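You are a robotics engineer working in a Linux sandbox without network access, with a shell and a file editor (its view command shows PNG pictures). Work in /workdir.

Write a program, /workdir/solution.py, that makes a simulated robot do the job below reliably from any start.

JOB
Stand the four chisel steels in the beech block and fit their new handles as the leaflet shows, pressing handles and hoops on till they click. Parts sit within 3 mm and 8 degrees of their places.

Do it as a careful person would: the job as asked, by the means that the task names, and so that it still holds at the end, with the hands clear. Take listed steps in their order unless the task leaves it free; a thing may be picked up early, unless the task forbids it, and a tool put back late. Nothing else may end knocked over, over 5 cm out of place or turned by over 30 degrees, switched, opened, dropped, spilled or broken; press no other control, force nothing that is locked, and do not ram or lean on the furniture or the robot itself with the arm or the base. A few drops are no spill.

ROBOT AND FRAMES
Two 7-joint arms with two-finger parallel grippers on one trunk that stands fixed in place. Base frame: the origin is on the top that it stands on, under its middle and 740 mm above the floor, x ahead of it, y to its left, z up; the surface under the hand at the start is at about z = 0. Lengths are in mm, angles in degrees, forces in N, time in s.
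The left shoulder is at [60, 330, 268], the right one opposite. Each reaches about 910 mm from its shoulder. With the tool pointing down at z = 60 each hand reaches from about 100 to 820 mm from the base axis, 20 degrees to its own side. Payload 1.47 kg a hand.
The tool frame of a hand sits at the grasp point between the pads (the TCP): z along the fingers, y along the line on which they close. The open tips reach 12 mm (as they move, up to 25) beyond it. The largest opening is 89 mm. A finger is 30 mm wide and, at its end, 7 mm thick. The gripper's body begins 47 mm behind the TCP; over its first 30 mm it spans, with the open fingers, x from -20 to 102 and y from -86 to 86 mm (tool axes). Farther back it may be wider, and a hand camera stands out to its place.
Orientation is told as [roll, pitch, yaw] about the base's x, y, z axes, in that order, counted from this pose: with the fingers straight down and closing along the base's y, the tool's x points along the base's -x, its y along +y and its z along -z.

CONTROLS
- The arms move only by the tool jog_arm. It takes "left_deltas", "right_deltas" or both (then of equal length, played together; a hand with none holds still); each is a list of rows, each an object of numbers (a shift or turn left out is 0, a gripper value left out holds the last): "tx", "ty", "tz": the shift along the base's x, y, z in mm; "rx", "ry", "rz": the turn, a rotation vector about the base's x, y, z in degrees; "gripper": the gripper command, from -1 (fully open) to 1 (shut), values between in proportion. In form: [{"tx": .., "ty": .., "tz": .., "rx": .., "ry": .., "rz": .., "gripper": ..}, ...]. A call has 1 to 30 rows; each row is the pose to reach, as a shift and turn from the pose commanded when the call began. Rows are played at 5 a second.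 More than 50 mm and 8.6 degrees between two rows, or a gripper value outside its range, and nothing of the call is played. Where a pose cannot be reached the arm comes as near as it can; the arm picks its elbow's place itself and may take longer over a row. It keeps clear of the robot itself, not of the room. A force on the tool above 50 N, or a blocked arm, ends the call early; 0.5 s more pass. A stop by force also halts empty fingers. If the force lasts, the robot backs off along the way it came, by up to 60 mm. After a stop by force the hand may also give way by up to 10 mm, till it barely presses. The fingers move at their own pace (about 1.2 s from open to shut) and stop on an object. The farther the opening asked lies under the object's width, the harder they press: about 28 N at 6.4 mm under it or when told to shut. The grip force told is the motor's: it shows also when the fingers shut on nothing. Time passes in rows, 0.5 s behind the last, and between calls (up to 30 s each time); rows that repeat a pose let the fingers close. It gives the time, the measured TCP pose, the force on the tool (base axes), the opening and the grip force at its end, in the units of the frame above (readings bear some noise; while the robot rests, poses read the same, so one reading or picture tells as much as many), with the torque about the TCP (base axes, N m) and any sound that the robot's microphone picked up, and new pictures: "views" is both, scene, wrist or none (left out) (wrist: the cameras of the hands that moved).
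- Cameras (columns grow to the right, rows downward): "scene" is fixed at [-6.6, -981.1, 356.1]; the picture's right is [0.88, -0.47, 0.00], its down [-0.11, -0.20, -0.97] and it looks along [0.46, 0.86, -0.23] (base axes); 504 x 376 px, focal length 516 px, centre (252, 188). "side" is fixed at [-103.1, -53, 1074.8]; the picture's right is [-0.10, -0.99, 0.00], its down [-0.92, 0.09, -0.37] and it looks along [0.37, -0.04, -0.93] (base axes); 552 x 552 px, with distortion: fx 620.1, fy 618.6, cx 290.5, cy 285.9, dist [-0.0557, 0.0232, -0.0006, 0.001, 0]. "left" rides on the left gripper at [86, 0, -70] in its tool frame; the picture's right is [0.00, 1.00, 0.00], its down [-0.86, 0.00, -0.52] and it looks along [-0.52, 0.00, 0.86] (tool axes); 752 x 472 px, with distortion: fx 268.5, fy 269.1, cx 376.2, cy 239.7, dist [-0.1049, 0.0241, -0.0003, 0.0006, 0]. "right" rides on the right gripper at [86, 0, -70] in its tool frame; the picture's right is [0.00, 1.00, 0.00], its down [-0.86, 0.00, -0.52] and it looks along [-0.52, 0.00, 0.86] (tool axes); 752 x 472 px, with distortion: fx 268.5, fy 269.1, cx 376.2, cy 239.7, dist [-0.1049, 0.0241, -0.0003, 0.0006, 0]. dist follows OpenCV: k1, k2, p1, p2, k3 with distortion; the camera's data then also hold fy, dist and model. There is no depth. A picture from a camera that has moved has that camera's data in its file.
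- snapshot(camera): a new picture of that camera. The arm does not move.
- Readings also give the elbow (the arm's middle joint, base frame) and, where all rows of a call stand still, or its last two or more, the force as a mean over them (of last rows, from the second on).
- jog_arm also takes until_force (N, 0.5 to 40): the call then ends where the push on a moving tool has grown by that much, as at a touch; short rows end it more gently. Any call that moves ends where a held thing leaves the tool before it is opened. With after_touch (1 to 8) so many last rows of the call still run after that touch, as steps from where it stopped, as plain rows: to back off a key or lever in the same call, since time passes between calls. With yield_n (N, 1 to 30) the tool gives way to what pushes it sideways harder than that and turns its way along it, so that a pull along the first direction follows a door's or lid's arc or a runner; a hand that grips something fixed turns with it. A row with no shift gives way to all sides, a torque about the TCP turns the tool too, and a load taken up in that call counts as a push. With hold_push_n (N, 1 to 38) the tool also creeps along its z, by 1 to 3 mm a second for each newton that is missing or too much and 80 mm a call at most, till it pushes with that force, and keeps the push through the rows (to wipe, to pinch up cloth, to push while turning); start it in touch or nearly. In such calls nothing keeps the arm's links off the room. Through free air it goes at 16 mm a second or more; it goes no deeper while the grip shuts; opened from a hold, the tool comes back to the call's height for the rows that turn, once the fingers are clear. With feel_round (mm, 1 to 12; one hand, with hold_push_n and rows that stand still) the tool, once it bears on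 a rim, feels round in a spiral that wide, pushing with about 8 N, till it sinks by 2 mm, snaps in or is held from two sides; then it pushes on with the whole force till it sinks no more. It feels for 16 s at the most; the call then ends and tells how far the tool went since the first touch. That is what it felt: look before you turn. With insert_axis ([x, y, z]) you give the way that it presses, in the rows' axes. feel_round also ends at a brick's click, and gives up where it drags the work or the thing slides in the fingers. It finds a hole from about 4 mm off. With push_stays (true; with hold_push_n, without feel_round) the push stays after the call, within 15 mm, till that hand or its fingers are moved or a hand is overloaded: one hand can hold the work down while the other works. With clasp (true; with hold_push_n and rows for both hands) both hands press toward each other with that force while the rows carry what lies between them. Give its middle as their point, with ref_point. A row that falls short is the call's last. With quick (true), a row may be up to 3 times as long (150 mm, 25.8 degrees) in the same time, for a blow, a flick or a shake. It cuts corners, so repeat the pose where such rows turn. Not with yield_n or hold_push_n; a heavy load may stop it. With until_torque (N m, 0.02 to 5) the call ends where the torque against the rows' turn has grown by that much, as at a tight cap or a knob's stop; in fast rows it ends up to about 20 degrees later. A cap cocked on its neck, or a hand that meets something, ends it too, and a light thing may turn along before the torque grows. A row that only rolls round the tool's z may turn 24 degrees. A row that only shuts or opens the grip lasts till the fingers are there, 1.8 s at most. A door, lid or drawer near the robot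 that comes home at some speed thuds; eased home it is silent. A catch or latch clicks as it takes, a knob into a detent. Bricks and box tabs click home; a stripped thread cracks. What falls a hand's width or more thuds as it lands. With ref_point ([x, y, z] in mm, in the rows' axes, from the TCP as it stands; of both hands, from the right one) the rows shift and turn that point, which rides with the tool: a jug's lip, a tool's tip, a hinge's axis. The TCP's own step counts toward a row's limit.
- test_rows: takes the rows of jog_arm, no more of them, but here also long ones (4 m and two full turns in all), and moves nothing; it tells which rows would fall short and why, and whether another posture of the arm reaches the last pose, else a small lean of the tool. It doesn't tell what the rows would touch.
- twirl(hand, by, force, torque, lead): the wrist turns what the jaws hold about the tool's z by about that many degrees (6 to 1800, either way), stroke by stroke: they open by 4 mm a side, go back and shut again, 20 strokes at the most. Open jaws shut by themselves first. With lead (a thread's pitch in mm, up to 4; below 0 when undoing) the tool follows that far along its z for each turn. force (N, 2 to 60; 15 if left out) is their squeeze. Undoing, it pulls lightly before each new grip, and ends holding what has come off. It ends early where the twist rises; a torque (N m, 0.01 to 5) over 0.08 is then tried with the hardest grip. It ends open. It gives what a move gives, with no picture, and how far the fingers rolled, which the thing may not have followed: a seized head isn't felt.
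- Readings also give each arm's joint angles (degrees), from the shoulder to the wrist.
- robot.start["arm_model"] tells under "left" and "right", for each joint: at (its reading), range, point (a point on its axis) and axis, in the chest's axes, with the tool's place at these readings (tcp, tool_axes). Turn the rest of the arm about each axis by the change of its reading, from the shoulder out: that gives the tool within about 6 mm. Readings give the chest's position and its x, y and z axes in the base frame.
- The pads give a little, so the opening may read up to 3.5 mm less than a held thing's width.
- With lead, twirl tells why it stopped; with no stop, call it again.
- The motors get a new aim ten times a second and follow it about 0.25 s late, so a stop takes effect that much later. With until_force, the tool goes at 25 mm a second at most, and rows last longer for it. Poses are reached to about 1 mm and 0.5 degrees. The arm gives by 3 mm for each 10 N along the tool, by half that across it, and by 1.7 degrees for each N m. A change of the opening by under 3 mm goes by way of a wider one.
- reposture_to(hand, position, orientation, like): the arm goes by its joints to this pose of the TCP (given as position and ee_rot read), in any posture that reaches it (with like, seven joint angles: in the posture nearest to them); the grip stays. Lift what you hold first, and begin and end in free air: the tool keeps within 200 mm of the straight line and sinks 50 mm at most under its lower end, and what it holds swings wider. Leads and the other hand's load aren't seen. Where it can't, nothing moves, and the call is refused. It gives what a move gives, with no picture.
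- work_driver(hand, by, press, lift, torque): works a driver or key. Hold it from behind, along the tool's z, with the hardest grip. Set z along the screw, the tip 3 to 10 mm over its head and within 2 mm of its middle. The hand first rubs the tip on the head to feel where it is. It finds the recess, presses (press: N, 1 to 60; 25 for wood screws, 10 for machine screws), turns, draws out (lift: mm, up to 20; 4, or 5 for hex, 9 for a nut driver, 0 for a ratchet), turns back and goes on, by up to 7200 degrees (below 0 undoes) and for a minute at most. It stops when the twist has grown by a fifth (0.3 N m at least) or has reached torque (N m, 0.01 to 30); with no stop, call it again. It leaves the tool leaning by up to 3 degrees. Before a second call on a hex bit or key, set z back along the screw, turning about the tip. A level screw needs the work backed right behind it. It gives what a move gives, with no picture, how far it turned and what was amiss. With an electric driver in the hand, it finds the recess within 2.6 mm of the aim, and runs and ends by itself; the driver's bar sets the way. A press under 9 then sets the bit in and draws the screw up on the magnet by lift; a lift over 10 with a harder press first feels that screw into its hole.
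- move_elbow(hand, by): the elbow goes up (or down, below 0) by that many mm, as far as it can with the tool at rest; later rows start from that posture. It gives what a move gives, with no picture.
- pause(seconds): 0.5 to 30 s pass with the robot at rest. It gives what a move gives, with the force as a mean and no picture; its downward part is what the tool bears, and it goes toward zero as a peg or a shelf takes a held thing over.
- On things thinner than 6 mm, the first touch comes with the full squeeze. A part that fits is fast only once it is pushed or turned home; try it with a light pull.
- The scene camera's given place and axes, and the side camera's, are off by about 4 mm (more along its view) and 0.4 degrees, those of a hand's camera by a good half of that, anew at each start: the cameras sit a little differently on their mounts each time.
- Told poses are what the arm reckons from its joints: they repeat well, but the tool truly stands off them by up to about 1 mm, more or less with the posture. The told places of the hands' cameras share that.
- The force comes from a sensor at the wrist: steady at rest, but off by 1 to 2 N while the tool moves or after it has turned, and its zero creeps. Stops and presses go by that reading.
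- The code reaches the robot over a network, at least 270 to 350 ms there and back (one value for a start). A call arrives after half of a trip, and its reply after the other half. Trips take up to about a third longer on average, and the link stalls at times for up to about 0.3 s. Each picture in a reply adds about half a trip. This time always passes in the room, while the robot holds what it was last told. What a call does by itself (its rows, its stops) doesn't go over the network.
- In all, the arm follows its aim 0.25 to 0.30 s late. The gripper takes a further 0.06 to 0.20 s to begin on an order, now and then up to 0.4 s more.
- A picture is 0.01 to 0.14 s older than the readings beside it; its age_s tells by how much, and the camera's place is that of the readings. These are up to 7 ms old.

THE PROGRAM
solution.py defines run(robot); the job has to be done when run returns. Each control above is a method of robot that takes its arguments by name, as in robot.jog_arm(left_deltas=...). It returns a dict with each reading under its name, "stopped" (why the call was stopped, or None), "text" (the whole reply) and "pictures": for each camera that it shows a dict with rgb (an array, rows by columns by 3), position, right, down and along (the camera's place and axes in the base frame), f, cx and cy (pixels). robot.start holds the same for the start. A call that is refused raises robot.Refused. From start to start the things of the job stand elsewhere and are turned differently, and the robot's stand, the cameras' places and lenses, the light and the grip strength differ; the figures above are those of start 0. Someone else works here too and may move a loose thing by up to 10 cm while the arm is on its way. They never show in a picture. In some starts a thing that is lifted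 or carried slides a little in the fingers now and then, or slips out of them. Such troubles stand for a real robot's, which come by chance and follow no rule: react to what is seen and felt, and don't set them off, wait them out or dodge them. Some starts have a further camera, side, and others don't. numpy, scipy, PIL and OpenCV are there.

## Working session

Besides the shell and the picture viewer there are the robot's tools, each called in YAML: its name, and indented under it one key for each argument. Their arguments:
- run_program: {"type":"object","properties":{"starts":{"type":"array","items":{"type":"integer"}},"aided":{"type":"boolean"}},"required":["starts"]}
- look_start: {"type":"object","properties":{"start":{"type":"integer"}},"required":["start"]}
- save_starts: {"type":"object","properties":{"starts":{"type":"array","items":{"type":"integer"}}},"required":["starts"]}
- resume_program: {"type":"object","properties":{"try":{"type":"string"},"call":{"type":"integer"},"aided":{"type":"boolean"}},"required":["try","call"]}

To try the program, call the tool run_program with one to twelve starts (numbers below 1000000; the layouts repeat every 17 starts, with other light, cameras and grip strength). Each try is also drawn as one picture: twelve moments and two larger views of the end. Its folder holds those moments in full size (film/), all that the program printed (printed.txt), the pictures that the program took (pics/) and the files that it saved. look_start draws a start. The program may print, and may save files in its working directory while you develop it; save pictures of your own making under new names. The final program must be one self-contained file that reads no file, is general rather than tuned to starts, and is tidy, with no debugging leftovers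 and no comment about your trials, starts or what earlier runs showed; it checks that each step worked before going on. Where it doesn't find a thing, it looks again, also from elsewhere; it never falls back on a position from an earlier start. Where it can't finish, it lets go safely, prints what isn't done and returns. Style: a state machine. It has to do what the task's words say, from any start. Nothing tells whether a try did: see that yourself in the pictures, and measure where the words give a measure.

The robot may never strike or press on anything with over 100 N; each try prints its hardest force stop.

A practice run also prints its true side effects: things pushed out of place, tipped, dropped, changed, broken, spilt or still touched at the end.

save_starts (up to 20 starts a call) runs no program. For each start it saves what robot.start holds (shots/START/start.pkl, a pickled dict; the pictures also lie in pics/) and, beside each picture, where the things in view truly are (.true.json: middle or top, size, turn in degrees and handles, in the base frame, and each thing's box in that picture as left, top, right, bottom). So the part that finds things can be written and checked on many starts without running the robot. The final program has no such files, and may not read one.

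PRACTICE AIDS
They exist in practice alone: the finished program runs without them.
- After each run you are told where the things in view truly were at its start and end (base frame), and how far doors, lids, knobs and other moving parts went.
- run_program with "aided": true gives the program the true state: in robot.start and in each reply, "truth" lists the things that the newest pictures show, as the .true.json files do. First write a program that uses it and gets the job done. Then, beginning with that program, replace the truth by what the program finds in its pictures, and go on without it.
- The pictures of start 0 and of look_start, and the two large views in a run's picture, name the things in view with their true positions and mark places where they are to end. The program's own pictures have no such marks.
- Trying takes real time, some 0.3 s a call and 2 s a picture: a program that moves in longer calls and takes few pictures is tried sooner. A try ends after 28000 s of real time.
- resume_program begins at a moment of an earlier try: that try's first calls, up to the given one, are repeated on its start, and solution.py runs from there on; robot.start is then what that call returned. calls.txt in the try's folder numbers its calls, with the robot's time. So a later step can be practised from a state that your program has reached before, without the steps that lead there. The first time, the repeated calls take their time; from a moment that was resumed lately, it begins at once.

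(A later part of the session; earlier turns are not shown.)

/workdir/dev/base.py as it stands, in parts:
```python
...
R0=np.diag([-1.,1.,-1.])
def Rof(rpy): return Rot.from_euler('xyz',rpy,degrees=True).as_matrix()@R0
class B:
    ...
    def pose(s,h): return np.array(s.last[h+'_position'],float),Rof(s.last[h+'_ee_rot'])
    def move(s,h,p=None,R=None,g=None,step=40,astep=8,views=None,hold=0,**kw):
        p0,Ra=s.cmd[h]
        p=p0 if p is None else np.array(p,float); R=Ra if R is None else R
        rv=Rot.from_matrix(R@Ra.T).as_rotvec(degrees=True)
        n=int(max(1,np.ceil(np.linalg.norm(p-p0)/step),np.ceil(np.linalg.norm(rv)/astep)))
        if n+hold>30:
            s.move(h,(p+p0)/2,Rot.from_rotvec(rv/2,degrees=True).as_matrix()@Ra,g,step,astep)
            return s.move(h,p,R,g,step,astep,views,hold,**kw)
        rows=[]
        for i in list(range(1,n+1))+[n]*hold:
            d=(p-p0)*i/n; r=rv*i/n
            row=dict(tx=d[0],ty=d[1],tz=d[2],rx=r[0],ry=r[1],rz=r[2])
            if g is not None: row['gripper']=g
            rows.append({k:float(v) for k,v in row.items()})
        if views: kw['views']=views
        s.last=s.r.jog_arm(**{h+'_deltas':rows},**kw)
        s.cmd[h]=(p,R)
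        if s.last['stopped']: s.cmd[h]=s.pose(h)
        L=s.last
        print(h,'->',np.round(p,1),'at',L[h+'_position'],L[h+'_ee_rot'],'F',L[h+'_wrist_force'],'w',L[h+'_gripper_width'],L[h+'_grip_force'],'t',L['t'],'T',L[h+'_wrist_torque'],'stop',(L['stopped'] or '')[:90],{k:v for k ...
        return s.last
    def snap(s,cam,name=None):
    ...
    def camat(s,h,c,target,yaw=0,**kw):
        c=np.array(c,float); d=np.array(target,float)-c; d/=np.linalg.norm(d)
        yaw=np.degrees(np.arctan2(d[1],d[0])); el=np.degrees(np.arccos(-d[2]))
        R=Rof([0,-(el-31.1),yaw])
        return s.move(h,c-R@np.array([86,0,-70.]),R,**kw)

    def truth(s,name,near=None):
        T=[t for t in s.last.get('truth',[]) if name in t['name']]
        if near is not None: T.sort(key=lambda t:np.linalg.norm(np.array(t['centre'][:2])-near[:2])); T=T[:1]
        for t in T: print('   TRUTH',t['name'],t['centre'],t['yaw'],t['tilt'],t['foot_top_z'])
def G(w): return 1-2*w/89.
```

View /tmp/a.png

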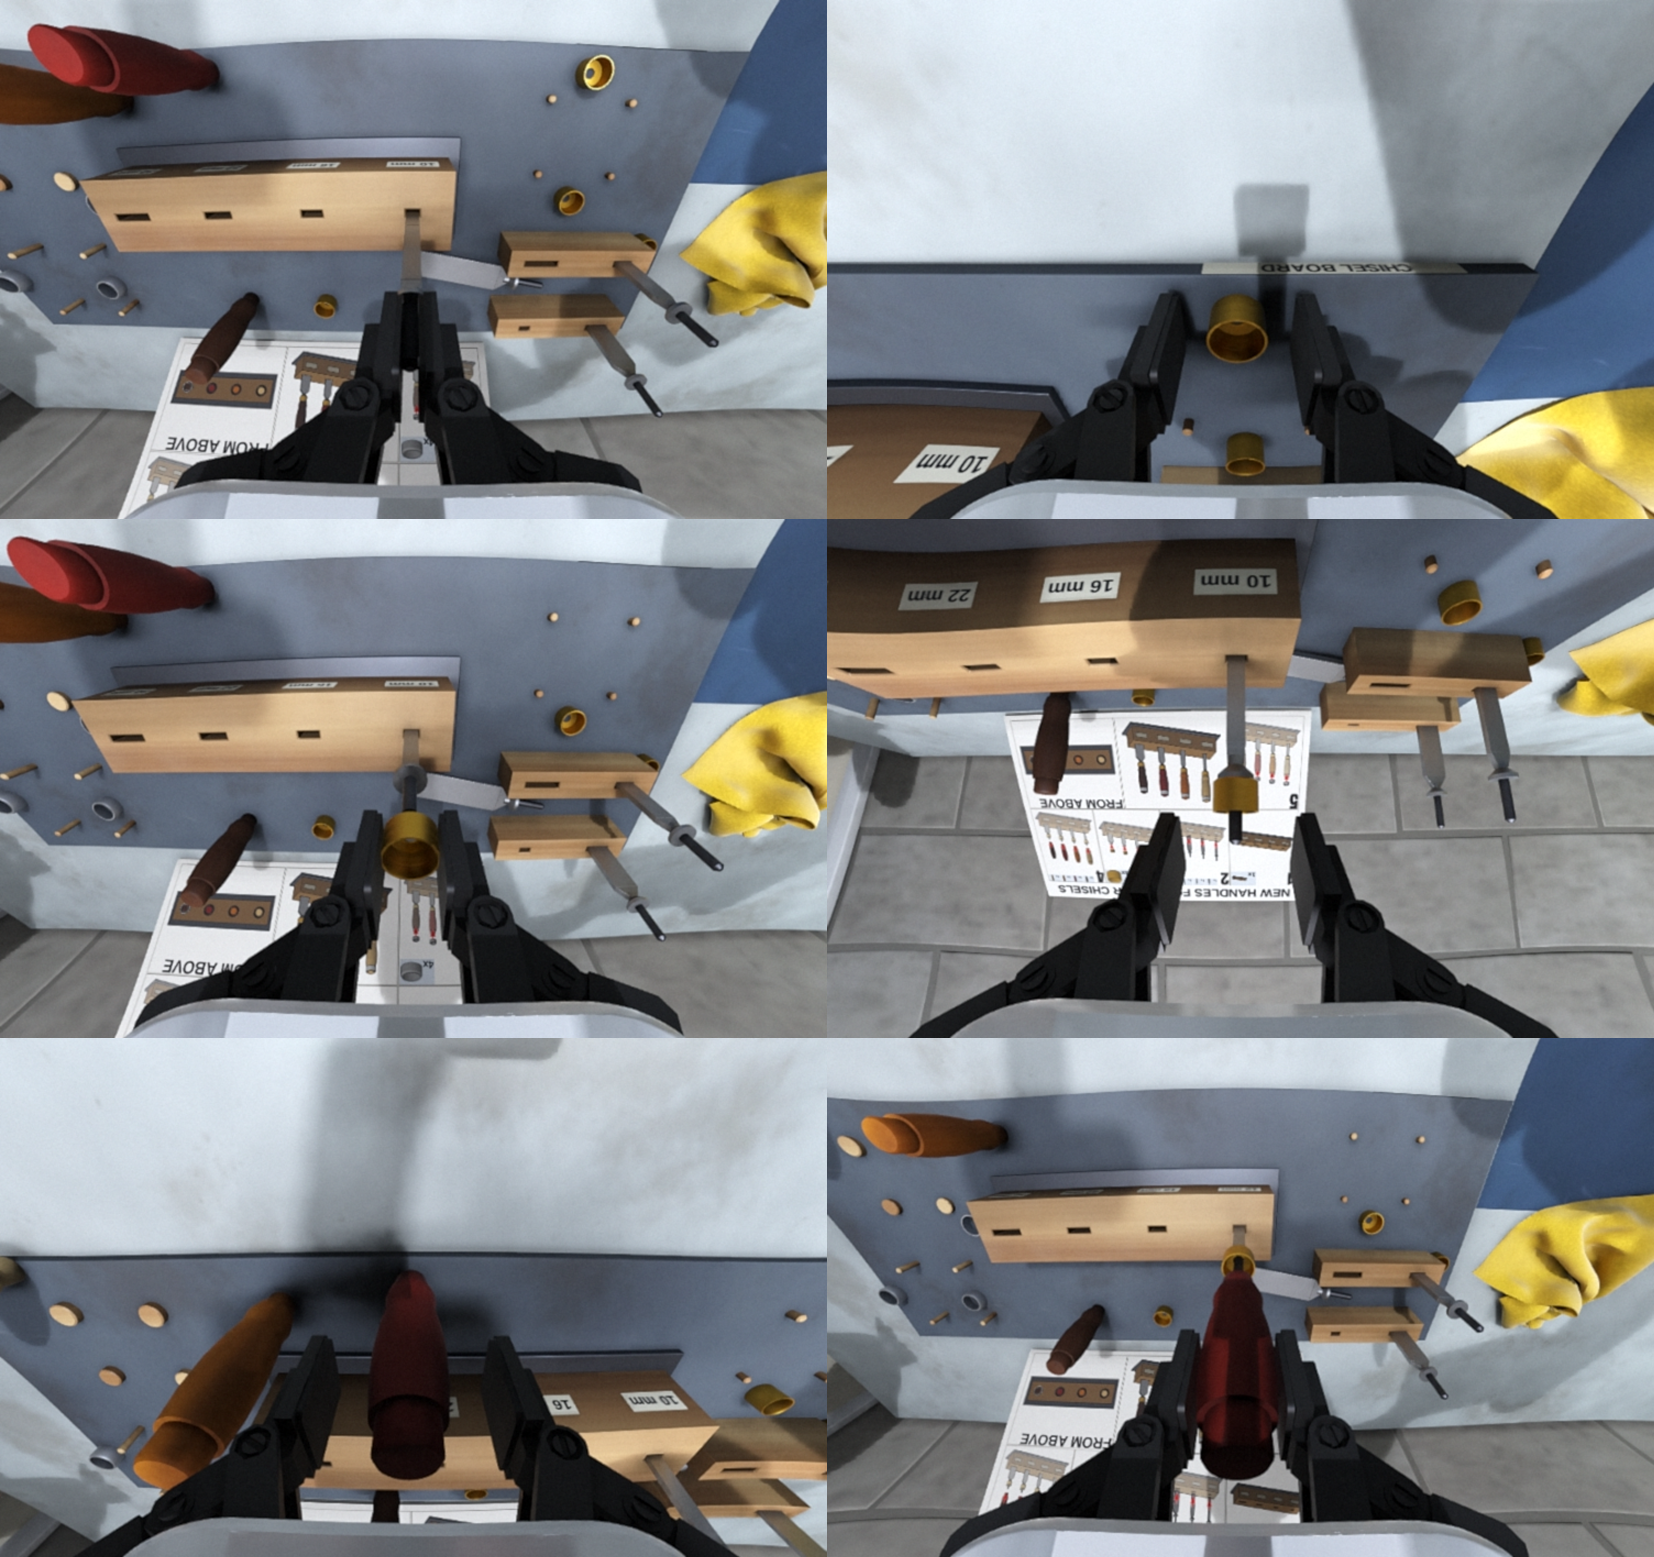

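View /tmp/b.png

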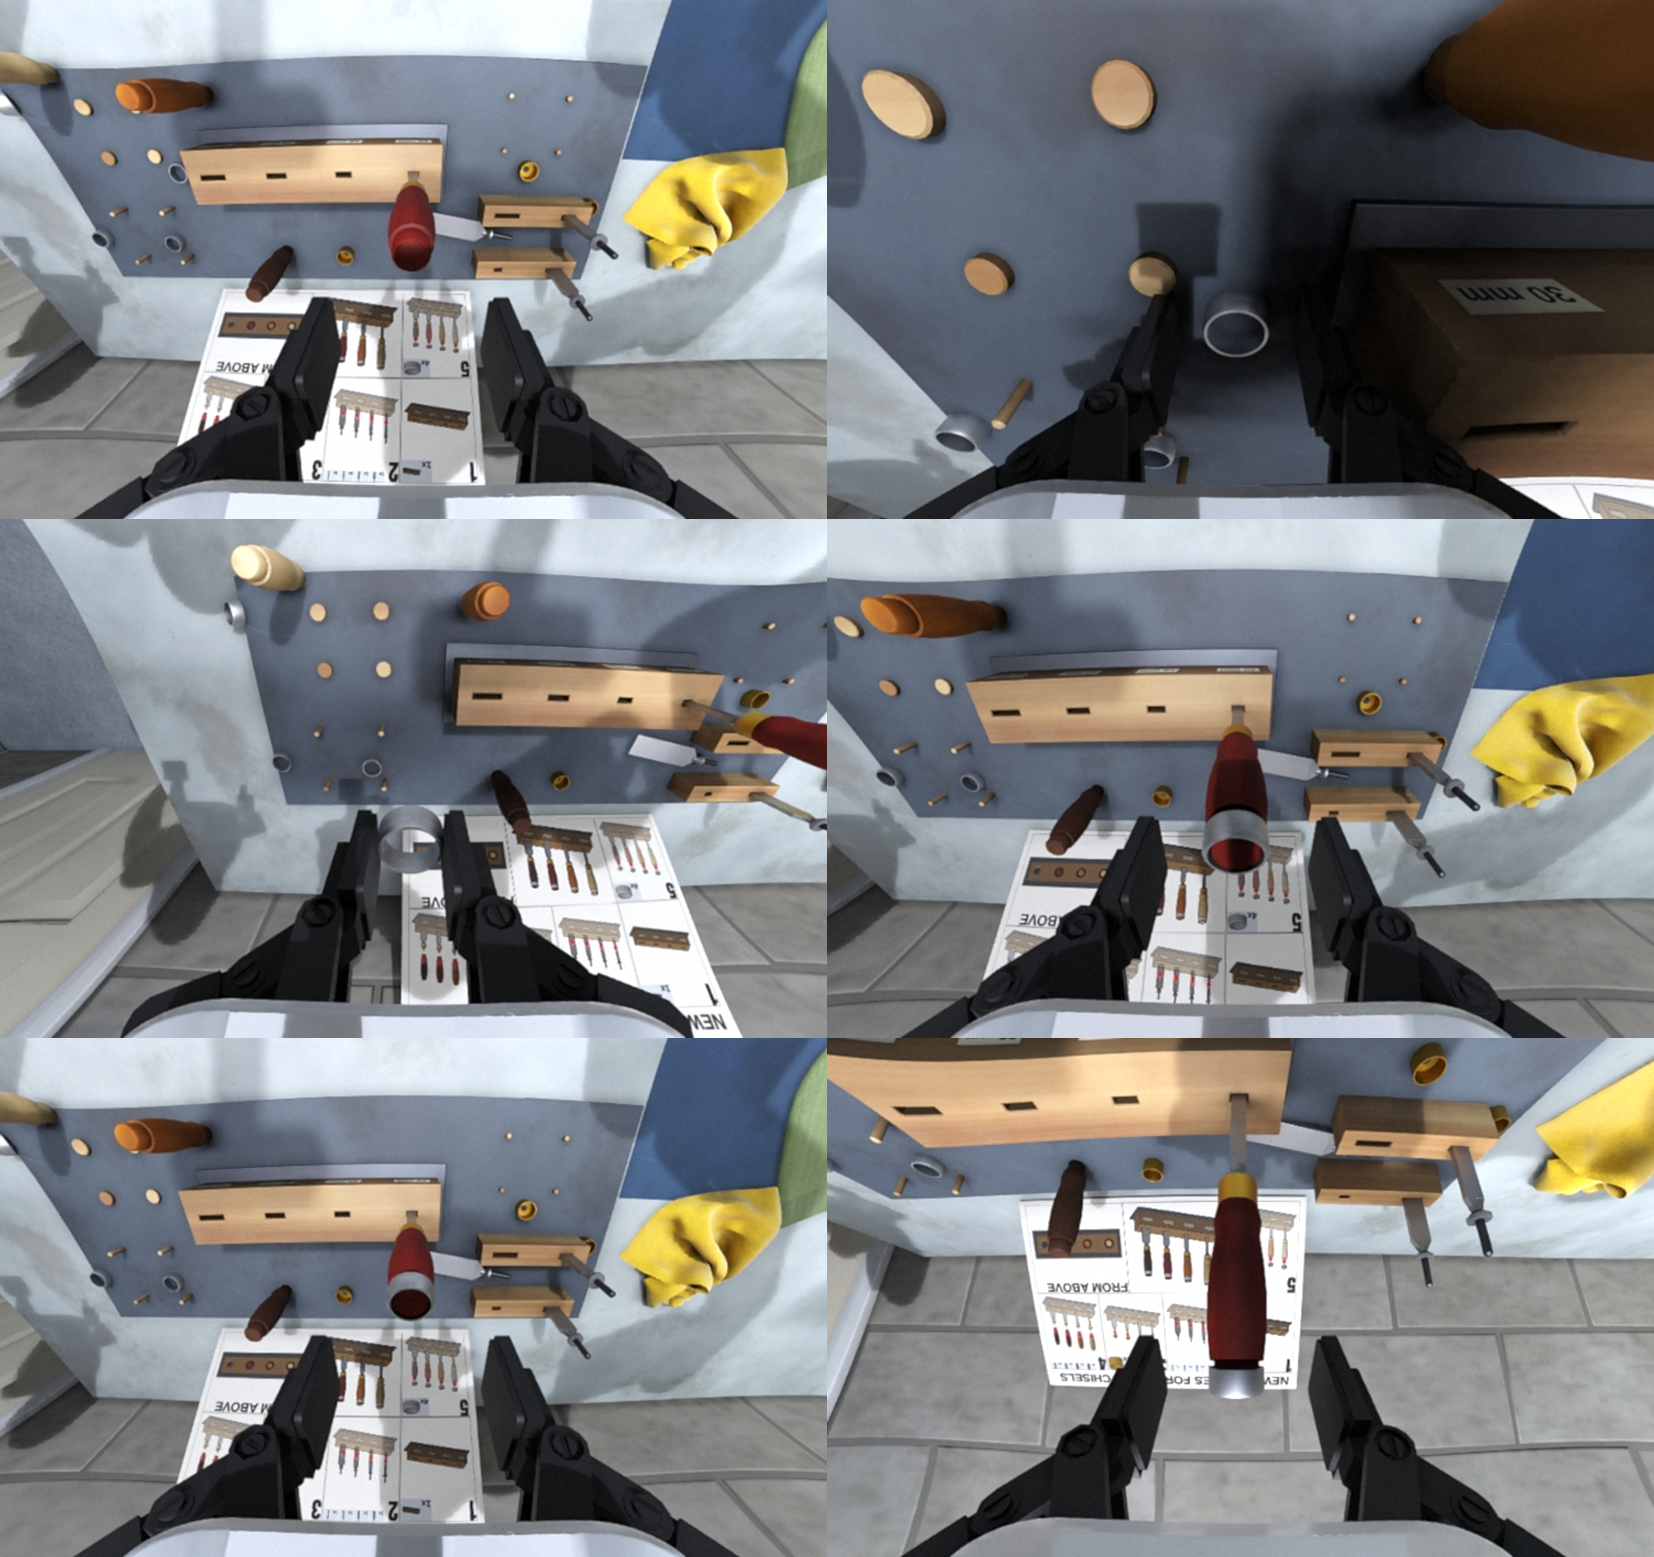

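```bash
cd /workdir; sed -n 26,36p runs/006_start4/calls.txt; cat >> dev/base.py <<'E'
STD=('t:','left_','right_','chest','left joints','right joints','stops so far')
def extra(r):
    for l in r['text'].split('\n'):
        if not l.startswith(STD): print('      >>',l)
E
cat dev/base.py > solution.py; cat >> solution.py <<'E'
def run(robot):
    b=B(robot); L='left'
    S=np.array([335,117.])
    def P(z,d=(0,0)): return [S[0]+d[0],S[1]+d[1],z]
    for f in (10,15,20,25,30,37):
        b.move(L,hold=8,hold_push_n=f); extra(b.last); b.truth('stained'); b.cmd[L]=b.pose(L)
    b.move(L,b.pose(L)[0]+[0,0,5]); extra(b.last); b.truth('stained'); b.truth('narrow')
    b.move(L,g=G(60)); b.truth('stained')
    b.move(L,P(330),views='wrist')
    b.move(L,[445,-251,330],g=G(45))
    b.move(L,[445,-251,100],Rof([0,0,35]))
    b.move(L,[445,-251,39],until_force=5); extra(b.last)
    b.move(L,g=1)
    b.move(L,[445,-251,310],R0)
    b.move(L,P(310))
    b.move(L,P(295),hold=2,views='wrist'); b.truth('hoop',S); b.truth('stained')
    t=[t for t in b.last['truth'] if 'stained' in t['name']][0]
    dx=(t['centre'][0]-335)*1.4
    b.move(L,P(290,(dx,0)),hold=2); b.truth('hoop',S)
    b.move(L,P(250,(dx,0)),step=3,until_force=3); b.truth('hoop',S);extra(b.last)
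    for f in (5,10,15,20,25,30,37):
        b.move(L,hold=8,hold_push_n=f); extra(b.last); b.truth('hoop',S); b.cmd[L]=b.pose(L)
    b.move(L,g=G(60),views='wrist'); b.truth('hoop',S)
    b.move(L,P(330),views='wrist')
    b.move(L,[250,117,330])
    b.camat(L,[185,117,250],[335,117,210],views='wrist')
E
```

```text
26 52.6 s jog_arm
27 54.5 s jog_arm
28 56.6 s jog_arm
29 58.2 s jog_arm
30 61.3 s jog_arm
31 62.8 s jog_arm
32 64.2 s jog_arm
33 65.8 s jog_arm
34 67.4 s jog_arm
35 69.0 s jog_arm
36 70.9 s jog_arm
```

resume_program:
  try: "runs/006_start4"
  call: 30
  aided: true

```text
start 4: the program ran to its end; ended at 131 s after 29 calls; force stops 0; side effects: none; picture: runs/007_start4/film.png
truly, at the start (base frame, mm): narrow chisel steel middle [469.0, 235.0, 88.0], turned -90.0 degrees; brass ferrule middle [388.0, 358.0, 20.0], turned 153.0 degrees; medium chisel steel middle [389.0, 315.0, 88.0], turned -90.0 degrees; brass ferrule middle [466.0, 17.0, 20.0], turned -176.0 degrees; wide chisel steel middle [469.0, 315.0, 88.0], turned -90.0 degrees; brass ferrule middle [340.0, 263.0, 20.0], turned -130.0 degrees; broadest chisel steel middle [423.0, 187.0, 19.0], turned 170.0 degrees; brass ferrule middle [235.0, 259.0, 20.0], turned 131.0 degrees; ash handle middle [220.0, -319.0, 69.0], turned -129.0 degrees; steel hoop middle [339.0, -198.0, 18.0], turned -80.0 degrees; boxwood handle middle [247.0, -133.0, 69.0], turned 15.0 degrees; steel hoop middle [437.0, -376.0, 18.0], turned -7.0 degrees; stained handle middle [232.0, -49.0, 69.0], turned -98.0 degrees; steel hoop middle [445.0, -251.0, 18.0], turned -56.0 degrees; walnut handle middle [462.0, -74.0, 69.0], turned 121.0 degrees; steel hoop middle [252.0, -397.0, 14.0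], turned 73.0 degrees
truly, at the end (base frame, mm): narrow chisel steel middle [344.0, 149.0, 100.0], turned -65.0 degrees; brass ferrule middle [388.0, 358.0, 20.0], turned 153.0 degrees; medium chisel steel middle [389.0, 315.0, 88.0], turned -90.0 degrees; brass ferrule middle [474.0, 23.0, 20.0], turned 176.0 degrees; wide chisel steel middle [469.0, 315.0, 88.0], turned -90.0 degrees; brass ferrule middle [340.0, 263.0, 20.0], turned -130.0 degrees; broadest chisel steel middle [431.0, 203.0, 19.0], turned 172.0 degrees; brass ferrule middle [345.0, 149.0, 148.0], turned 122.0 degrees; ash handle middle [220.0, -319.0, 69.0], turned -129.0 degrees; steel hoop middle [339.0, -198.0, 18.0], turned -80.0 degrees; boxwood handle middle [247.0, -133.0, 69.0], turned 15.0 degrees; steel hoop middle [437.0, -376.0, 18.0], turned -7.0 degrees; stained handle middle [345.0, 149.0, 199.0], turned -146.0 degrees; steel hoop middle [445.0, -251.0, 18.0], turned -56.0 degrees; walnut handle middle [548.0, -33.0, 58.0], turned 88.0 degrees; steel hoop middle [252.0, -397.0, 14.0], turned 73.0 degrees
force on the tool changed by as much as was asked; the c {'stopped in row 3 (left hand)': "the force on the tool changed by as much as was asked; the commanded pose now lies on the row's line, as far along as the tool got"}
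   TRUTH steel hoop [339.0, -198.0, 18.0] -80.0 0 [12.0, 25.0]
      >> stopped in row 3 (left hand): the force on the tool changed by as much as was asked; the commanded pose now lies on the row's line, as far along as the tool got
left -> [336.2 124.5 229.7] at [337.5, 124.7, 229.5] [0.3, -0.7, 8.3] F [0.3, -1.9, 4.2] w 0.0 22.7 t 105.8 T [0.15, -0.04, -0.02] stop  {}
   TRUTH steel hoop [339.0, -198.0, 18.0] -80.0 0 [12.0, 25.0]
left -> [337.5 124.7 229.5] at [337.9, 123.8, 228.5] [0.3, -0.9, 8.4] F [0.2, -1.8, 8.9] w 0.0 22.5 t 108.5 T [0.27, -0.08, -0.03] stop  {}
   TRUTH steel hoop [339.0, -198.0, 18.0] -80.0 0 [12.0, 25.0]
left -> [337.9 123.8 228.5] at [338.6, 122.9, 225.0] [0.4, -1.1, 8.3] F [0.6, -3.2, 14.2] w 0.0 22.8 t 111.3 T [0.5, -0.05, -0.04] stop  {}
   TRUTH steel hoop [339.0, -198.0, 18.0] -80.0 0 [12.0, 25.0]
left -> [338.6 122.9 225. ] at [339.2, 122.2, 224.6] [0.5, -1.2, 8.4] F [0.2, -2.1, 20.2] w 0.0 22.3 t 114.0 T [0.63, -0.02, -0.02] stop  {}
   TRUTH steel hoop [339.0, -198.0, 18.0] -80.0 0 [12.0, 25.0]
left -> [339.2 122.2 224.6] at [339.2, 121.8, 224.4] [0.6, -1.3, 8.4] F [0.1, -2.0, 24.2] w 0.0 22.6 t 116.7 T [0.79, -0.04, -0.02] stop  {}
   TRUTH steel hoop [339.0, -198.0, 18.0] -80.0 0 [12.0, 25.0]
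left -> [339.2 121.8 224.4] at [339.9, 121.3, 224.1] [0.7, -1.5, 8.4] F [-0.3, -1.5, 29.5] w 0.0 22.9 t 119.4 T [0.9, -0.03, 0.0] stop  {}
   TRUTH steel hoop [339.0, -198.0, 18.0] -80.0 0 [12.0, 25.0]
left -> [339.9 121.3 224.1] at [341.4, 120.3, 223.8] [0.9, -1.7, 8.3] F [-0.3, -2.3, 36.6] w 0.0 23.2 t 122.1 T [1.15, -0.04, -0.01] stop  {}
   TRUTH steel hoop [339.0, -198.0, 18.0] -80.0 0 [12.0, 25.0]
left -> [341.4 120.3 223.8] at [340.2, 117.6, 224.4] [0.8, -1.7, 8.0] F [-2.3, -7.0, 0.4] w 59.6 0.1 t 124.8 T [0.0, 0.0, 0.0] stop  {}
   TRUTH steel hoop [339.0, -198.0, 18.0] -80.0 0 [12.0, 25.0]
left -> [335. 117. 330.] at [330.6, 122.1, 309.6] [-0.1, -0.8, 8.4] F [-0.1, 0.0, 0.0] w 60.4 0.1 t 126.5 T [0.01, -0.01, -0.01] stop  {}
left -> [250. 117. 330.] at [245.5, 121.7, 310.2] [0.0, -0.9, 8.4] F [-0.2, 0.0, -0.2] w 60.4 0.0 t 128.2 T [0.01, -0.02, -0.01] stop  {}
left -> [295.5 117.  259.3] at [291.3, 121.7, 239.4] [-1.2, -42.7, 0.2] F [-0.3, 1.6, -1.2] w 60.4 0.1 t 130.4 T [-0.22, -0.14, -0.13] stop  {}
```

```bash
cd /workdir; R=$(ls -d runs/* | tail -1); cut -c1-200 $R/printed.txt
```

```text
left -> [335.1 117.2 235. ] at [335.6, 116.5, 234.9] [0.0, -0.1, 0.2] F [0.2, 1.0, 9.7] w 30.8 28.3 t 64.0 T [0.12, -0.03, -0.01] stop  {}
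   TRUTH stained handle [336.0, 117.0, 199.0] -99.0 1 [142.0, 256.0]
left -> [335.6 116.5 234.9] at [336.7, 116.7, 234.7] [-0.2, -0.1, 0.2] F [-0.1, 0.4, 13.2] w 30.8 27.2 t 66.7 T [0.12, -0.04, 0.01] stop  {}
   TRUTH stained handle [337.0, 117.0, 199.0] -99.0 1 [142.0, 256.0]
left -> [336.7 116.7 234.7] at [336.9, 115.5, 234.4] [-0.4, -0.3, 0.2] F [0.2, 0.9, 18.2] w 30.8 28.2 t 69.4 T [0.13, -0.04, 0.0] stop  {}
   TRUTH stained handle [337.0, 116.0, 199.0] -99.0 1 [141.0, 257.0]
left -> [336.9 115.5 234.4] at [338.1, 114.7, 233.8] [-0.7, -0.4, 0.3] F [0.0, 0.7, 23.4] w 30.8 27.8 t 72.1 T [0.1, -0.03, 0.02] stop  {}
   TRUTH stained handle [338.0, 115.0, 199.0] -99.0 2 [141.0, 257.0]
left -> [338.1 114.7 233.8] at [337.6, 114.7, 219.1] [-0.4, -0.4, 0.3] F [0.0, 0.9, 22.4] w 30.0 27.8 t 74.8 T [0.18, -0.01, 0.03] stop  {}
   TRUTH stained handle [338.0, 115.0, 199.0] -104.0 1 [141.0, 257.0]
left -> [337.6 114.7 219.1] at [338.5, 113.5, 209.3] [-0.2, -0.2, 0.4] F [-2.1, 3.8, 36.0] w 30.0 27.9 t 77.5 T [0.53, 0.16, 0.07] stop  {}
   TRUTH stained handle [339.0, 114.0, 199.0] -104.0 2 [141.0, 257.0]
left -> [338.5 113.5 214.3] at [338.2, 114.2, 209.4] [-0.4, -0.4, 0.3] F [-1.0, 0.9, 26.4] w 30.0 28.4 t 78.6 T [0.24, -0.05, 0.04] stop  {}
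   TRUTH stained handle [339.0, 115.0, 199.0] -104.0 2 [141.0, 257.0]
   TRUTH narrow chisel steel [336.0, 116.0, 100.0] -92.0 2 [27.0, 172.0]
left -> [338.5 113.5 214.3] at [337.9, 114.7, 210.2] [-0.5, -0.4, 0.3] F [-0.2, -0.2, 1.7] w 59.6 0.1 t 81.2 T [0.05, 0.01, 0.01] stop  {}
   TRUTH stained handle [338.0, 115.0, 199.0] -104.0 2 [141.0, 257.0]
left -> [335. 117. 330.] at [331.0, 121.4, 310.5] [-0.2, 0.3, -0.2] F [0.3, -0.4, 0.0] w 59.6 0.1 t 82.7 T [0.06, 0.04, 0.01] stop  {}
left -> [ 445. -251.  330.] at [430.7, -211.4, 310.1] [-0.1, 0.2, 0.2] F [0.0, -0.3, -0.1] w 44.4 0.0 t 85.9 T [0.03, -0.01, -0.01] stop  {'left hand out of reach, approached as far as the arm can': '
left -> [ 445. -251.  100.] at [431.2, -210.8, 81.0] [0.1, 0.3, 34.6] F [-1.0, -0.6, 0.8] w 44.8 0.1 t 88.2 T [0.07, -0.15, -0.03] stop  {}
left -> [ 445. -251.   39.] at [430.7, -211.9, 48.2] [-0.2, 0.5, 34.5] F [-0.7, 0.8, 1.8] w 44.4 0.1 t 90.8 T [-0.04, 0.0, -0.02] stop stopped in row 2 (left hand): the force on the tool changed by as
      >> stopped in row 2 (left hand): the force on the tool changed by as much as was asked; the commanded pose now lies on the row's line, as far along as the tool got
left -> [ 430.7 -211.9   48.2] at [430.5, -211.1, 47.7] [-0.1, 0.4, 34.5] F [0.0, -0.5, 0.1] w 0.0 23.2 t 92.7 T [0.07, 0.0, 0.0] stop  {}
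left -> [ 445. -251.  310.] at [440.6, -238.7, 243.5] [0.1, 0.1, 8.6] F [0.4, 0.4, -0.3] w 0.0 22.7 t 95.2 T [-0.04, 0.07, 0.03] stop  {'left hand out of reach, approached as far as the arm can': 'row
left -> [335. 117. 310.] at [331.4, 125.6, 244.3] [-0.8, -0.2, 8.3] F [3.8, -4.3, 0.6] w 0.0 22.8 t 98.4 T [-0.16, -0.03, -0.03] stop  {}
left -> [335. 117. 295.] at [331.4, 125.8, 232.7] [-0.1, -0.4, 8.3] F [2.4, -5.4, 8.4] w 0.0 22.6 t 99.9 T [0.2, 0.02, -0.04] stop  {}
   TRUTH steel hoop [339.0, -198.0, 18.0] -80.0 0 [12.0, 25.0]
   TRUTH stained handle [339.0, 154.0, 199.0] -103.0 5 [140.0, 258.0]
left -> [340.6 117.  290. ] at [336.4, 126.3, 231.1] [0.2, -0.5, 8.4] F [1.4, -3.4, 14.9] w 0.0 22.5 t 101.6 T [0.47, 0.02, -0.01] stop  {}
   TRUTH steel hoop [339.0, -198.0, 18.0] -80.0 0 [12.0, 25.0]
left -> [340.6 117.  250. ] at [336.2, 124.5, 229.7] [0.3, -0.7, 8.2] F [-0.1, -2.3, 1.7] w 0.0 22.2 t 103.1 T [0.12, -0.05, -0.02] stop stopped in row 3 (left hand): the force on the tool changed by 
   TRUTH steel hoop [339.0, -198.0, 18.0] -80.0 0 [12.0, 25.0]
      >> stopped in row 3 (left hand): the force on the tool changed by as much as was asked; the commanded pose now lies on the row's line, as far along as the tool got
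left -> [336.2 124.5 229.7] at [337.5, 124.7, 229.5] [0.3, -0.7, 8.3] F [0.3, -1.9, 4.2] w 0.0 22.7 t 105.8 T [0.15, -0.04, -0.02] stop  {}
   TRUTH steel hoop [339.0, -198.0, 18.0] -80.0 0 [12.0, 25.0]
left -> [337.5 124.7 229.5] at [337.9, 123.8, 228.5] [0.3, -0.9, 8.4] F [0.2, -1.8, 8.9] w 0.0 22.5 t 108.5 T [0.27, -0.08, -0.03] stop  {}
   TRUTH steel hoop [339.0, -198.0, 18.0] -80.0 0 [12.0, 25.0]
left -> [337.9 123.8 228.5] at [338.6, 122.9, 225.0] [0.4, -1.1, 8.3] F [0.6, -3.2, 14.2] w 0.0 22.8 t 111.3 T [0.5, -0.05, -0.04] stop  {}
   TRUTH steel hoop [339.0, -198.0, 18.0] -80.0 0 [12.0, 25.0]
left -> [338.6 122.9 225. ] at [339.2, 122.2, 224.6] [0.5, -1.2, 8.4] F [0.2, -2.1, 20.2] w 0.0 22.3 t 114.0 T [0.63, -0.02, -0.02] stop  {}
   TRUTH steel hoop [339.0, -198.0, 18.0] -80.0 0 [12.0, 25.0]
left -> [339.2 122.2 224.6] at [339.2, 121.8, 224.4] [0.6, -1.3, 8.4] F [0.1, -2.0, 24.2] w 0.0 22.6 t 116.7 T [0.79, -0.04, -0.02] stop  {}
   TRUTH steel hoop [339.0, -198.0, 18.0] -80.0 0 [12.0, 25.0]
left -> [339.2 121.8 224.4] at [339.9, 121.3, 224.1] [0.7, -1.5, 8.4] F [-0.3, -1.5, 29.5] w 0.0 22.9 t 119.4 T [0.9, -0.03, 0.0] stop  {}
   TRUTH steel hoop [339.0, -198.0, 18.0] -80.0 0 [12.0, 25.0]
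left -> [339.9 121.3 224.1] at [341.4, 120.3, 223.8] [0.9, -1.7, 8.3] F [-0.3, -2.3, 36.6] w 0.0 23.2 t 122.1 T [1.15, -0.04, -0.01] stop  {}
   TRUTH steel hoop [339.0, -198.0, 18.0] -80.0 0 [12.0, 25.0]
left -> [341.4 120.3 223.8] at [340.2, 117.6, 224.4] [0.8, -1.7, 8.0] F [-2.3, -7.0, 0.4] w 59.6 0.1 t 124.8 T [0.0, 0.0, 0.0] stop  {}
   TRUTH steel hoop [339.0, -198.0, 18.0] -80.0 0 [12.0, 25.0]
left -> [335. 117. 330.] at [330.6, 122.1, 309.6] [-0.1, -0.8, 8.4] F [-0.1, 0.0, 0.0] w 60.4 0.1 t 126.5 T [0.01, -0.01, -0.01] stop  {}
left -> [250. 117. 330.] at [245.5, 121.7, 310.2] [0.0, -0.9, 8.4] F [-0.2, 0.0, -0.2] w 60.4 0.0 t 128.2 T [0.01, -0.02, -0.01] stop  {}
left -> [295.5 117.  259.3] at [291.3, 121.7, 239.4] [-1.2, -42.7, 0.2] F [-0.3, 1.6, -1.2] w 60.4 0.1 t 130.4 T [-0.22, -0.14, -0.13] stop  {}
```

```bash
cd /workdir; python3 - <<'E'
s=open('dev/base.py').read()
s=s.replace("""        if s.last['stopped']: s.cmd[h]=s.pose(h)
""","""        if s.last['stopped'] or 'out of reach' in s.last['text']: s.cmd[h]=s.pose(h)
""")
i=s.index("        print(h,'->'"); j=s.index("        return s.last",i)
s=s[:i]+"""        print(h[0],np.round(p,1),'at',L[h+'_position'],L[h+'_ee_rot'],'F',L[h+'_wrist_force'],'w',L[h+'_gripper_width'],L[h+'_grip_force'],'t',L['t'],'J',np.round(L[h+'_joint angles']).astype(int)); extra(L)
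"""+s[j:]
s=s.replace("print('      >>',l)","print('      >>',l[:130])")
open('dev/base.py','w').write(s)
E
cat dev/base.py > solution.py; cat >> solution.py <<'E'
def run(robot):
    b=B(robot); L='right'
    S=np.array([335,117.])
    def P(z,d=(0,0)): return [S[0]+d[0],S[1]+d[1],z]
    b.move('left',[260,520,400],R0)
    b.move(L,[220,-319,260],R0,g=G(55))
    b.move(L,[220,-319,105],Rof([0,0,-20]))
    b.move(L,g=1)
    b.move(L,[220,-319,300],R0)
    b.move(L,P(300))
    b.move(L,P(272),hold=2,views='wrist'); b.truth('ash'); b.truth('narrow')
    b.move(L,P(220),step=5,until_force=3); b.truth('ash')
    z=b.cmd[L][0][2]
    for d in (2,4,6,8,10,12,14,16):
        b.move(L,P(z-d),hold=1); b.truth('ash')
    b.move(L,P(b.pose(L)[0][2]),hold=1); b.truth('ash')
    b.move(L,P(b.pose(L)[0][2]+3),hold=1); b.truth('ash'); b.truth('narrow')
    b.move(L,g=G(60)); b.truth('ash')
    b.move(L,P(330),views='wrist')
    b.move(L,[437,-376,330],g=G(45))
    b.move(L,[437,-376,100])
    b.move(L,[437,-376,38.7],until_force=5)
    b.move(L,g=1)
    b.move(L,[437,-376,310],R0)
    b.move(L,P(310))
    b.move(L,P(295),hold=2,views='wrist'); b.truth('hoop',S); b.truth('ash')
    t=[t for t in b.last['truth'] if 'ash' in t['name']][0]
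    hp=min([t for t in b.last['truth'] if 'hoop' in t['name']],key=lambda t:-t['centre'][2])
    d=(np.array(t['centre'][:2])-S)*1.33-(np.array(hp['centre'][:2])-S)
    b.move(L,P(290,d),hold=2); b.truth('hoop',S)
    b.move(L,P(250,d),step=3,until_force=3); b.truth('hoop',S)
    z=b.cmd[L][0][2]
    for k in (2,4,6,8,10,12,14,16):
        b.move(L,P(z-k,d),hold=1); b.truth('hoop',S)
    b.move(L,P(b.pose(L)[0][2],d),hold=1)
    b.move(L,g=G(60),views='wrist'); b.truth('hoop',S)
    b.move(L,P(330),views='wrist')
    b.move(L,[250,117,330])
    b.camat(L,[185,100,250],[335,117,210],views='wrist')
E
```

```text
(no output)
```

resume_program:
  try: "runs/006_start4"
  call: 20
  aided: true

```text
start 4: the program ran to its end; ended at 123 s after 42 calls; force stops 0; side effects: none; picture: runs/008_start4/film.png
truly, at the start (base frame, mm): narrow chisel steel middle [469.0, 235.0, 88.0], turned -90.0 degrees; brass ferrule middle [388.0, 358.0, 20.0], turned 153.0 degrees; medium chisel steel middle [389.0, 315.0, 88.0], turned -90.0 degrees; brass ferrule middle [466.0, 17.0, 20.0], turned -176.0 degrees; wide chisel steel middle [469.0, 315.0, 88.0], turned -90.0 degrees; brass ferrule middle [340.0, 263.0, 20.0], turned -130.0 degrees; broadest chisel steel middle [423.0, 187.0, 19.0], turned 170.0 degrees; brass ferrule middle [235.0, 259.0, 20.0], turned 131.0 degrees; ash handle middle [220.0, -319.0, 69.0], turned -129.0 degrees; steel hoop middle [339.0, -198.0, 18.0], turned -80.0 degrees; boxwood handle middle [247.0, -133.0, 69.0], turned 15.0 degrees; steel hoop middle [437.0, -376.0, 18.0], turned -7.0 degrees; stained handle middle [232.0, -49.0, 69.0], turned -98.0 degrees; steel hoop middle [445.0, -251.0, 18.0], turned -56.0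 degrees; walnut handle middle [462.0, -74.0, 69.0], turned 121.0 degrees; steel hoop middle [252.0, -397.0, 14.0], turned 73.0 degrees
truly, at the end (base frame, mm): narrow chisel steel middle [336.0, 117.0, 100.0], turned -90.0 degrees; brass ferrule middle [388.0, 358.0, 20.0], turned 153.0 degrees; medium chisel steel middle [389.0, 315.0, 88.0], turned -90.0 degrees; brass ferrule middle [466.0, 17.0, 20.0], turned -176.0 degrees; wide chisel steel middle [469.0, 315.0, 88.0], turned -90.0 degrees; brass ferrule middle [340.0, 263.0, 20.0], turned -130.0 degrees; broadest chisel steel middle [423.0, 187.0, 19.0], turned 170.0 degrees; brass ferrule middle [336.0, 117.0, 148.0], turned 131.0 degrees; ash handle middle [220.0, -319.0, 69.0], turned -129.0 degrees; steel hoop middle [339.0, -198.0, 18.0], turned -80.0 degrees; boxwood handle middle [247.0, -133.0, 69.0], turned 15.0 degrees; steel hoop middle [186.0, -452.0, 6.0], turned 10.0 degrees; stained handle middle [232.0, -49.0, 69.0], turned -98.0 degrees; steel hoop middle [445.0, -251.0, 18.0], turned -56.0 degrees; walnut handle middle [462.0, -74.0, 69.0], turned 121.0 degrees; steel hoop middle [252.0, -397.0, 14.0], turned 73.0 degrees
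0.0 0 [12.0, 25.0]
r [ 182.  -462.9  248. ] at [181.9, -463.1, 247.9] [0.0, -0.1, -0.2] F [-0.1, 0.1, -0.1] w 27.2 27.8 t 102.5 J [  46 -103  -33  151  -41  126 -152]
   TRUTH steel hoop [339.0, -198.0, 18.0] -80.0 0 [12.0, 25.0]
r [ 182.  -462.9  246. ] at [181.6, -463.2, 246.0] [-0.1, -0.1, -0.2] F [-0.1, 0.1, 0.3] w 27.2 28.0 t 103.8 J [  47 -104  -33  151  -42  127 -152]
   TRUTH steel hoop [339.0, -198.0, 18.0] -80.0 0 [12.0, 25.0]
r [ 182.  -462.9  244. ] at [181.6, -463.4, 243.6] [-0.1, -0.1, -0.2] F [-0.2, 0.0, 0.4] w 27.2 28.0 t 105.1 J [  47 -104  -33  152  -42  127 -152]
   TRUTH steel hoop [339.0, -198.0, 18.0] -80.0 0 [12.0, 25.0]
r [ 182.  -462.9  242. ] at [181.8, -463.4, 241.6] [0.0, -0.1, -0.2] F [-0.2, -0.2, 0.2] w 27.2 27.8 t 106.4 J [  47 -105  -33  152  -42  127 -152]
   TRUTH steel hoop [339.0, -198.0, 18.0] -80.0 0 [12.0, 25.0]
r [ 182.  -462.9  240. ] at [181.8, -463.2, 239.6] [0.0, -0.1, -0.2] F [0.0, -0.1, 0.4] w 27.2 27.7 t 107.8 J [  46 -105  -34  152  -42  127 -152]
   TRUTH steel hoop [339.0, -198.0, 18.0] -80.0 0 [12.0, 25.0]
r [ 182.  -462.9  238. ] at [181.6, -463.4, 237.3] [-0.1, -0.1, -0.2] F [0.0, 0.1, 0.0] w 27.2 28.4 t 109.1 J [  46 -106  -34  153  -42  127 -152]
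   TRUTH steel hoop [339.0, -198.0, 18.0] -80.0 0 [12.0, 25.0]
r [ 182.  -462.9  236. ] at [181.7, -463.4, 235.3] [-0.1, -0.1, -0.3] F [-0.2, 0.1, 0.0] w 27.2 28.5 t 110.4 J [  46 -106  -34  153  -43  127 -152]
   TRUTH steel hoop [339.0, -198.0, 18.0] -80.0 0 [12.0, 25.0]
r [ 182.  -462.9  234. ] at [181.7, -463.4, 234.1] [-0.1, -0.1, -0.2] F [-0.1, 0.5, 0.3] w 27.2 28.5 t 111.7 J [  46 -106  -34  153  -43  127 -152]
   TRUTH steel hoop [339.0, -198.0, 18.0] -80.0 0 [12.0, 25.0]
r [ 182.  -462.9  234.1] at [181.7, -463.4, 234.2] [-0.1, -0.1, -0.2] F [-0.2, 0.3, 0.3] w 27.2 27.4 t 113.1 J [  46 -106  -34  153  -43  127 -152]
r [ 182.  -462.9  234.1] at [181.7, -463.5, 234.1] [-0.1, -0.1, -0.2] F [-0.4, 0.1, 0.6] w 60.4 0.2 t 114.8 J [  46 -106  -34  153  -43  127 -152]
      >> heard: thud
   TRUTH steel hoop [339.0, -198.0, 18.0] -80.0 0 [12.0, 25.0]
r [335. 117. 330.] at [334.3, 117.1, 330.0] [-0.1, -0.1, -0.2] F [-0.3, -0.3, 0.1] w 60.4 0.0 t 119.1 J [  82   10  -26   89    4   82 -124]
r [250. 117. 330.] at [249.6, 116.2, 329.5] [0.0, -0.2, -0.2] F [0.0, 0.1, 0.7] w 60.4 0.1 t 120.7 J [  87    1  -20   99    0   80 -113]
r [294.8 112.4 259.5] at [294.7, 111.7, 259.0] [-0.1, -44.0, 6.5] F [-0.1, -0.1, 0.6] w 60.4 0.1 t 122.8 J [ 88  -5 -11 127 -54  55 -78]
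```

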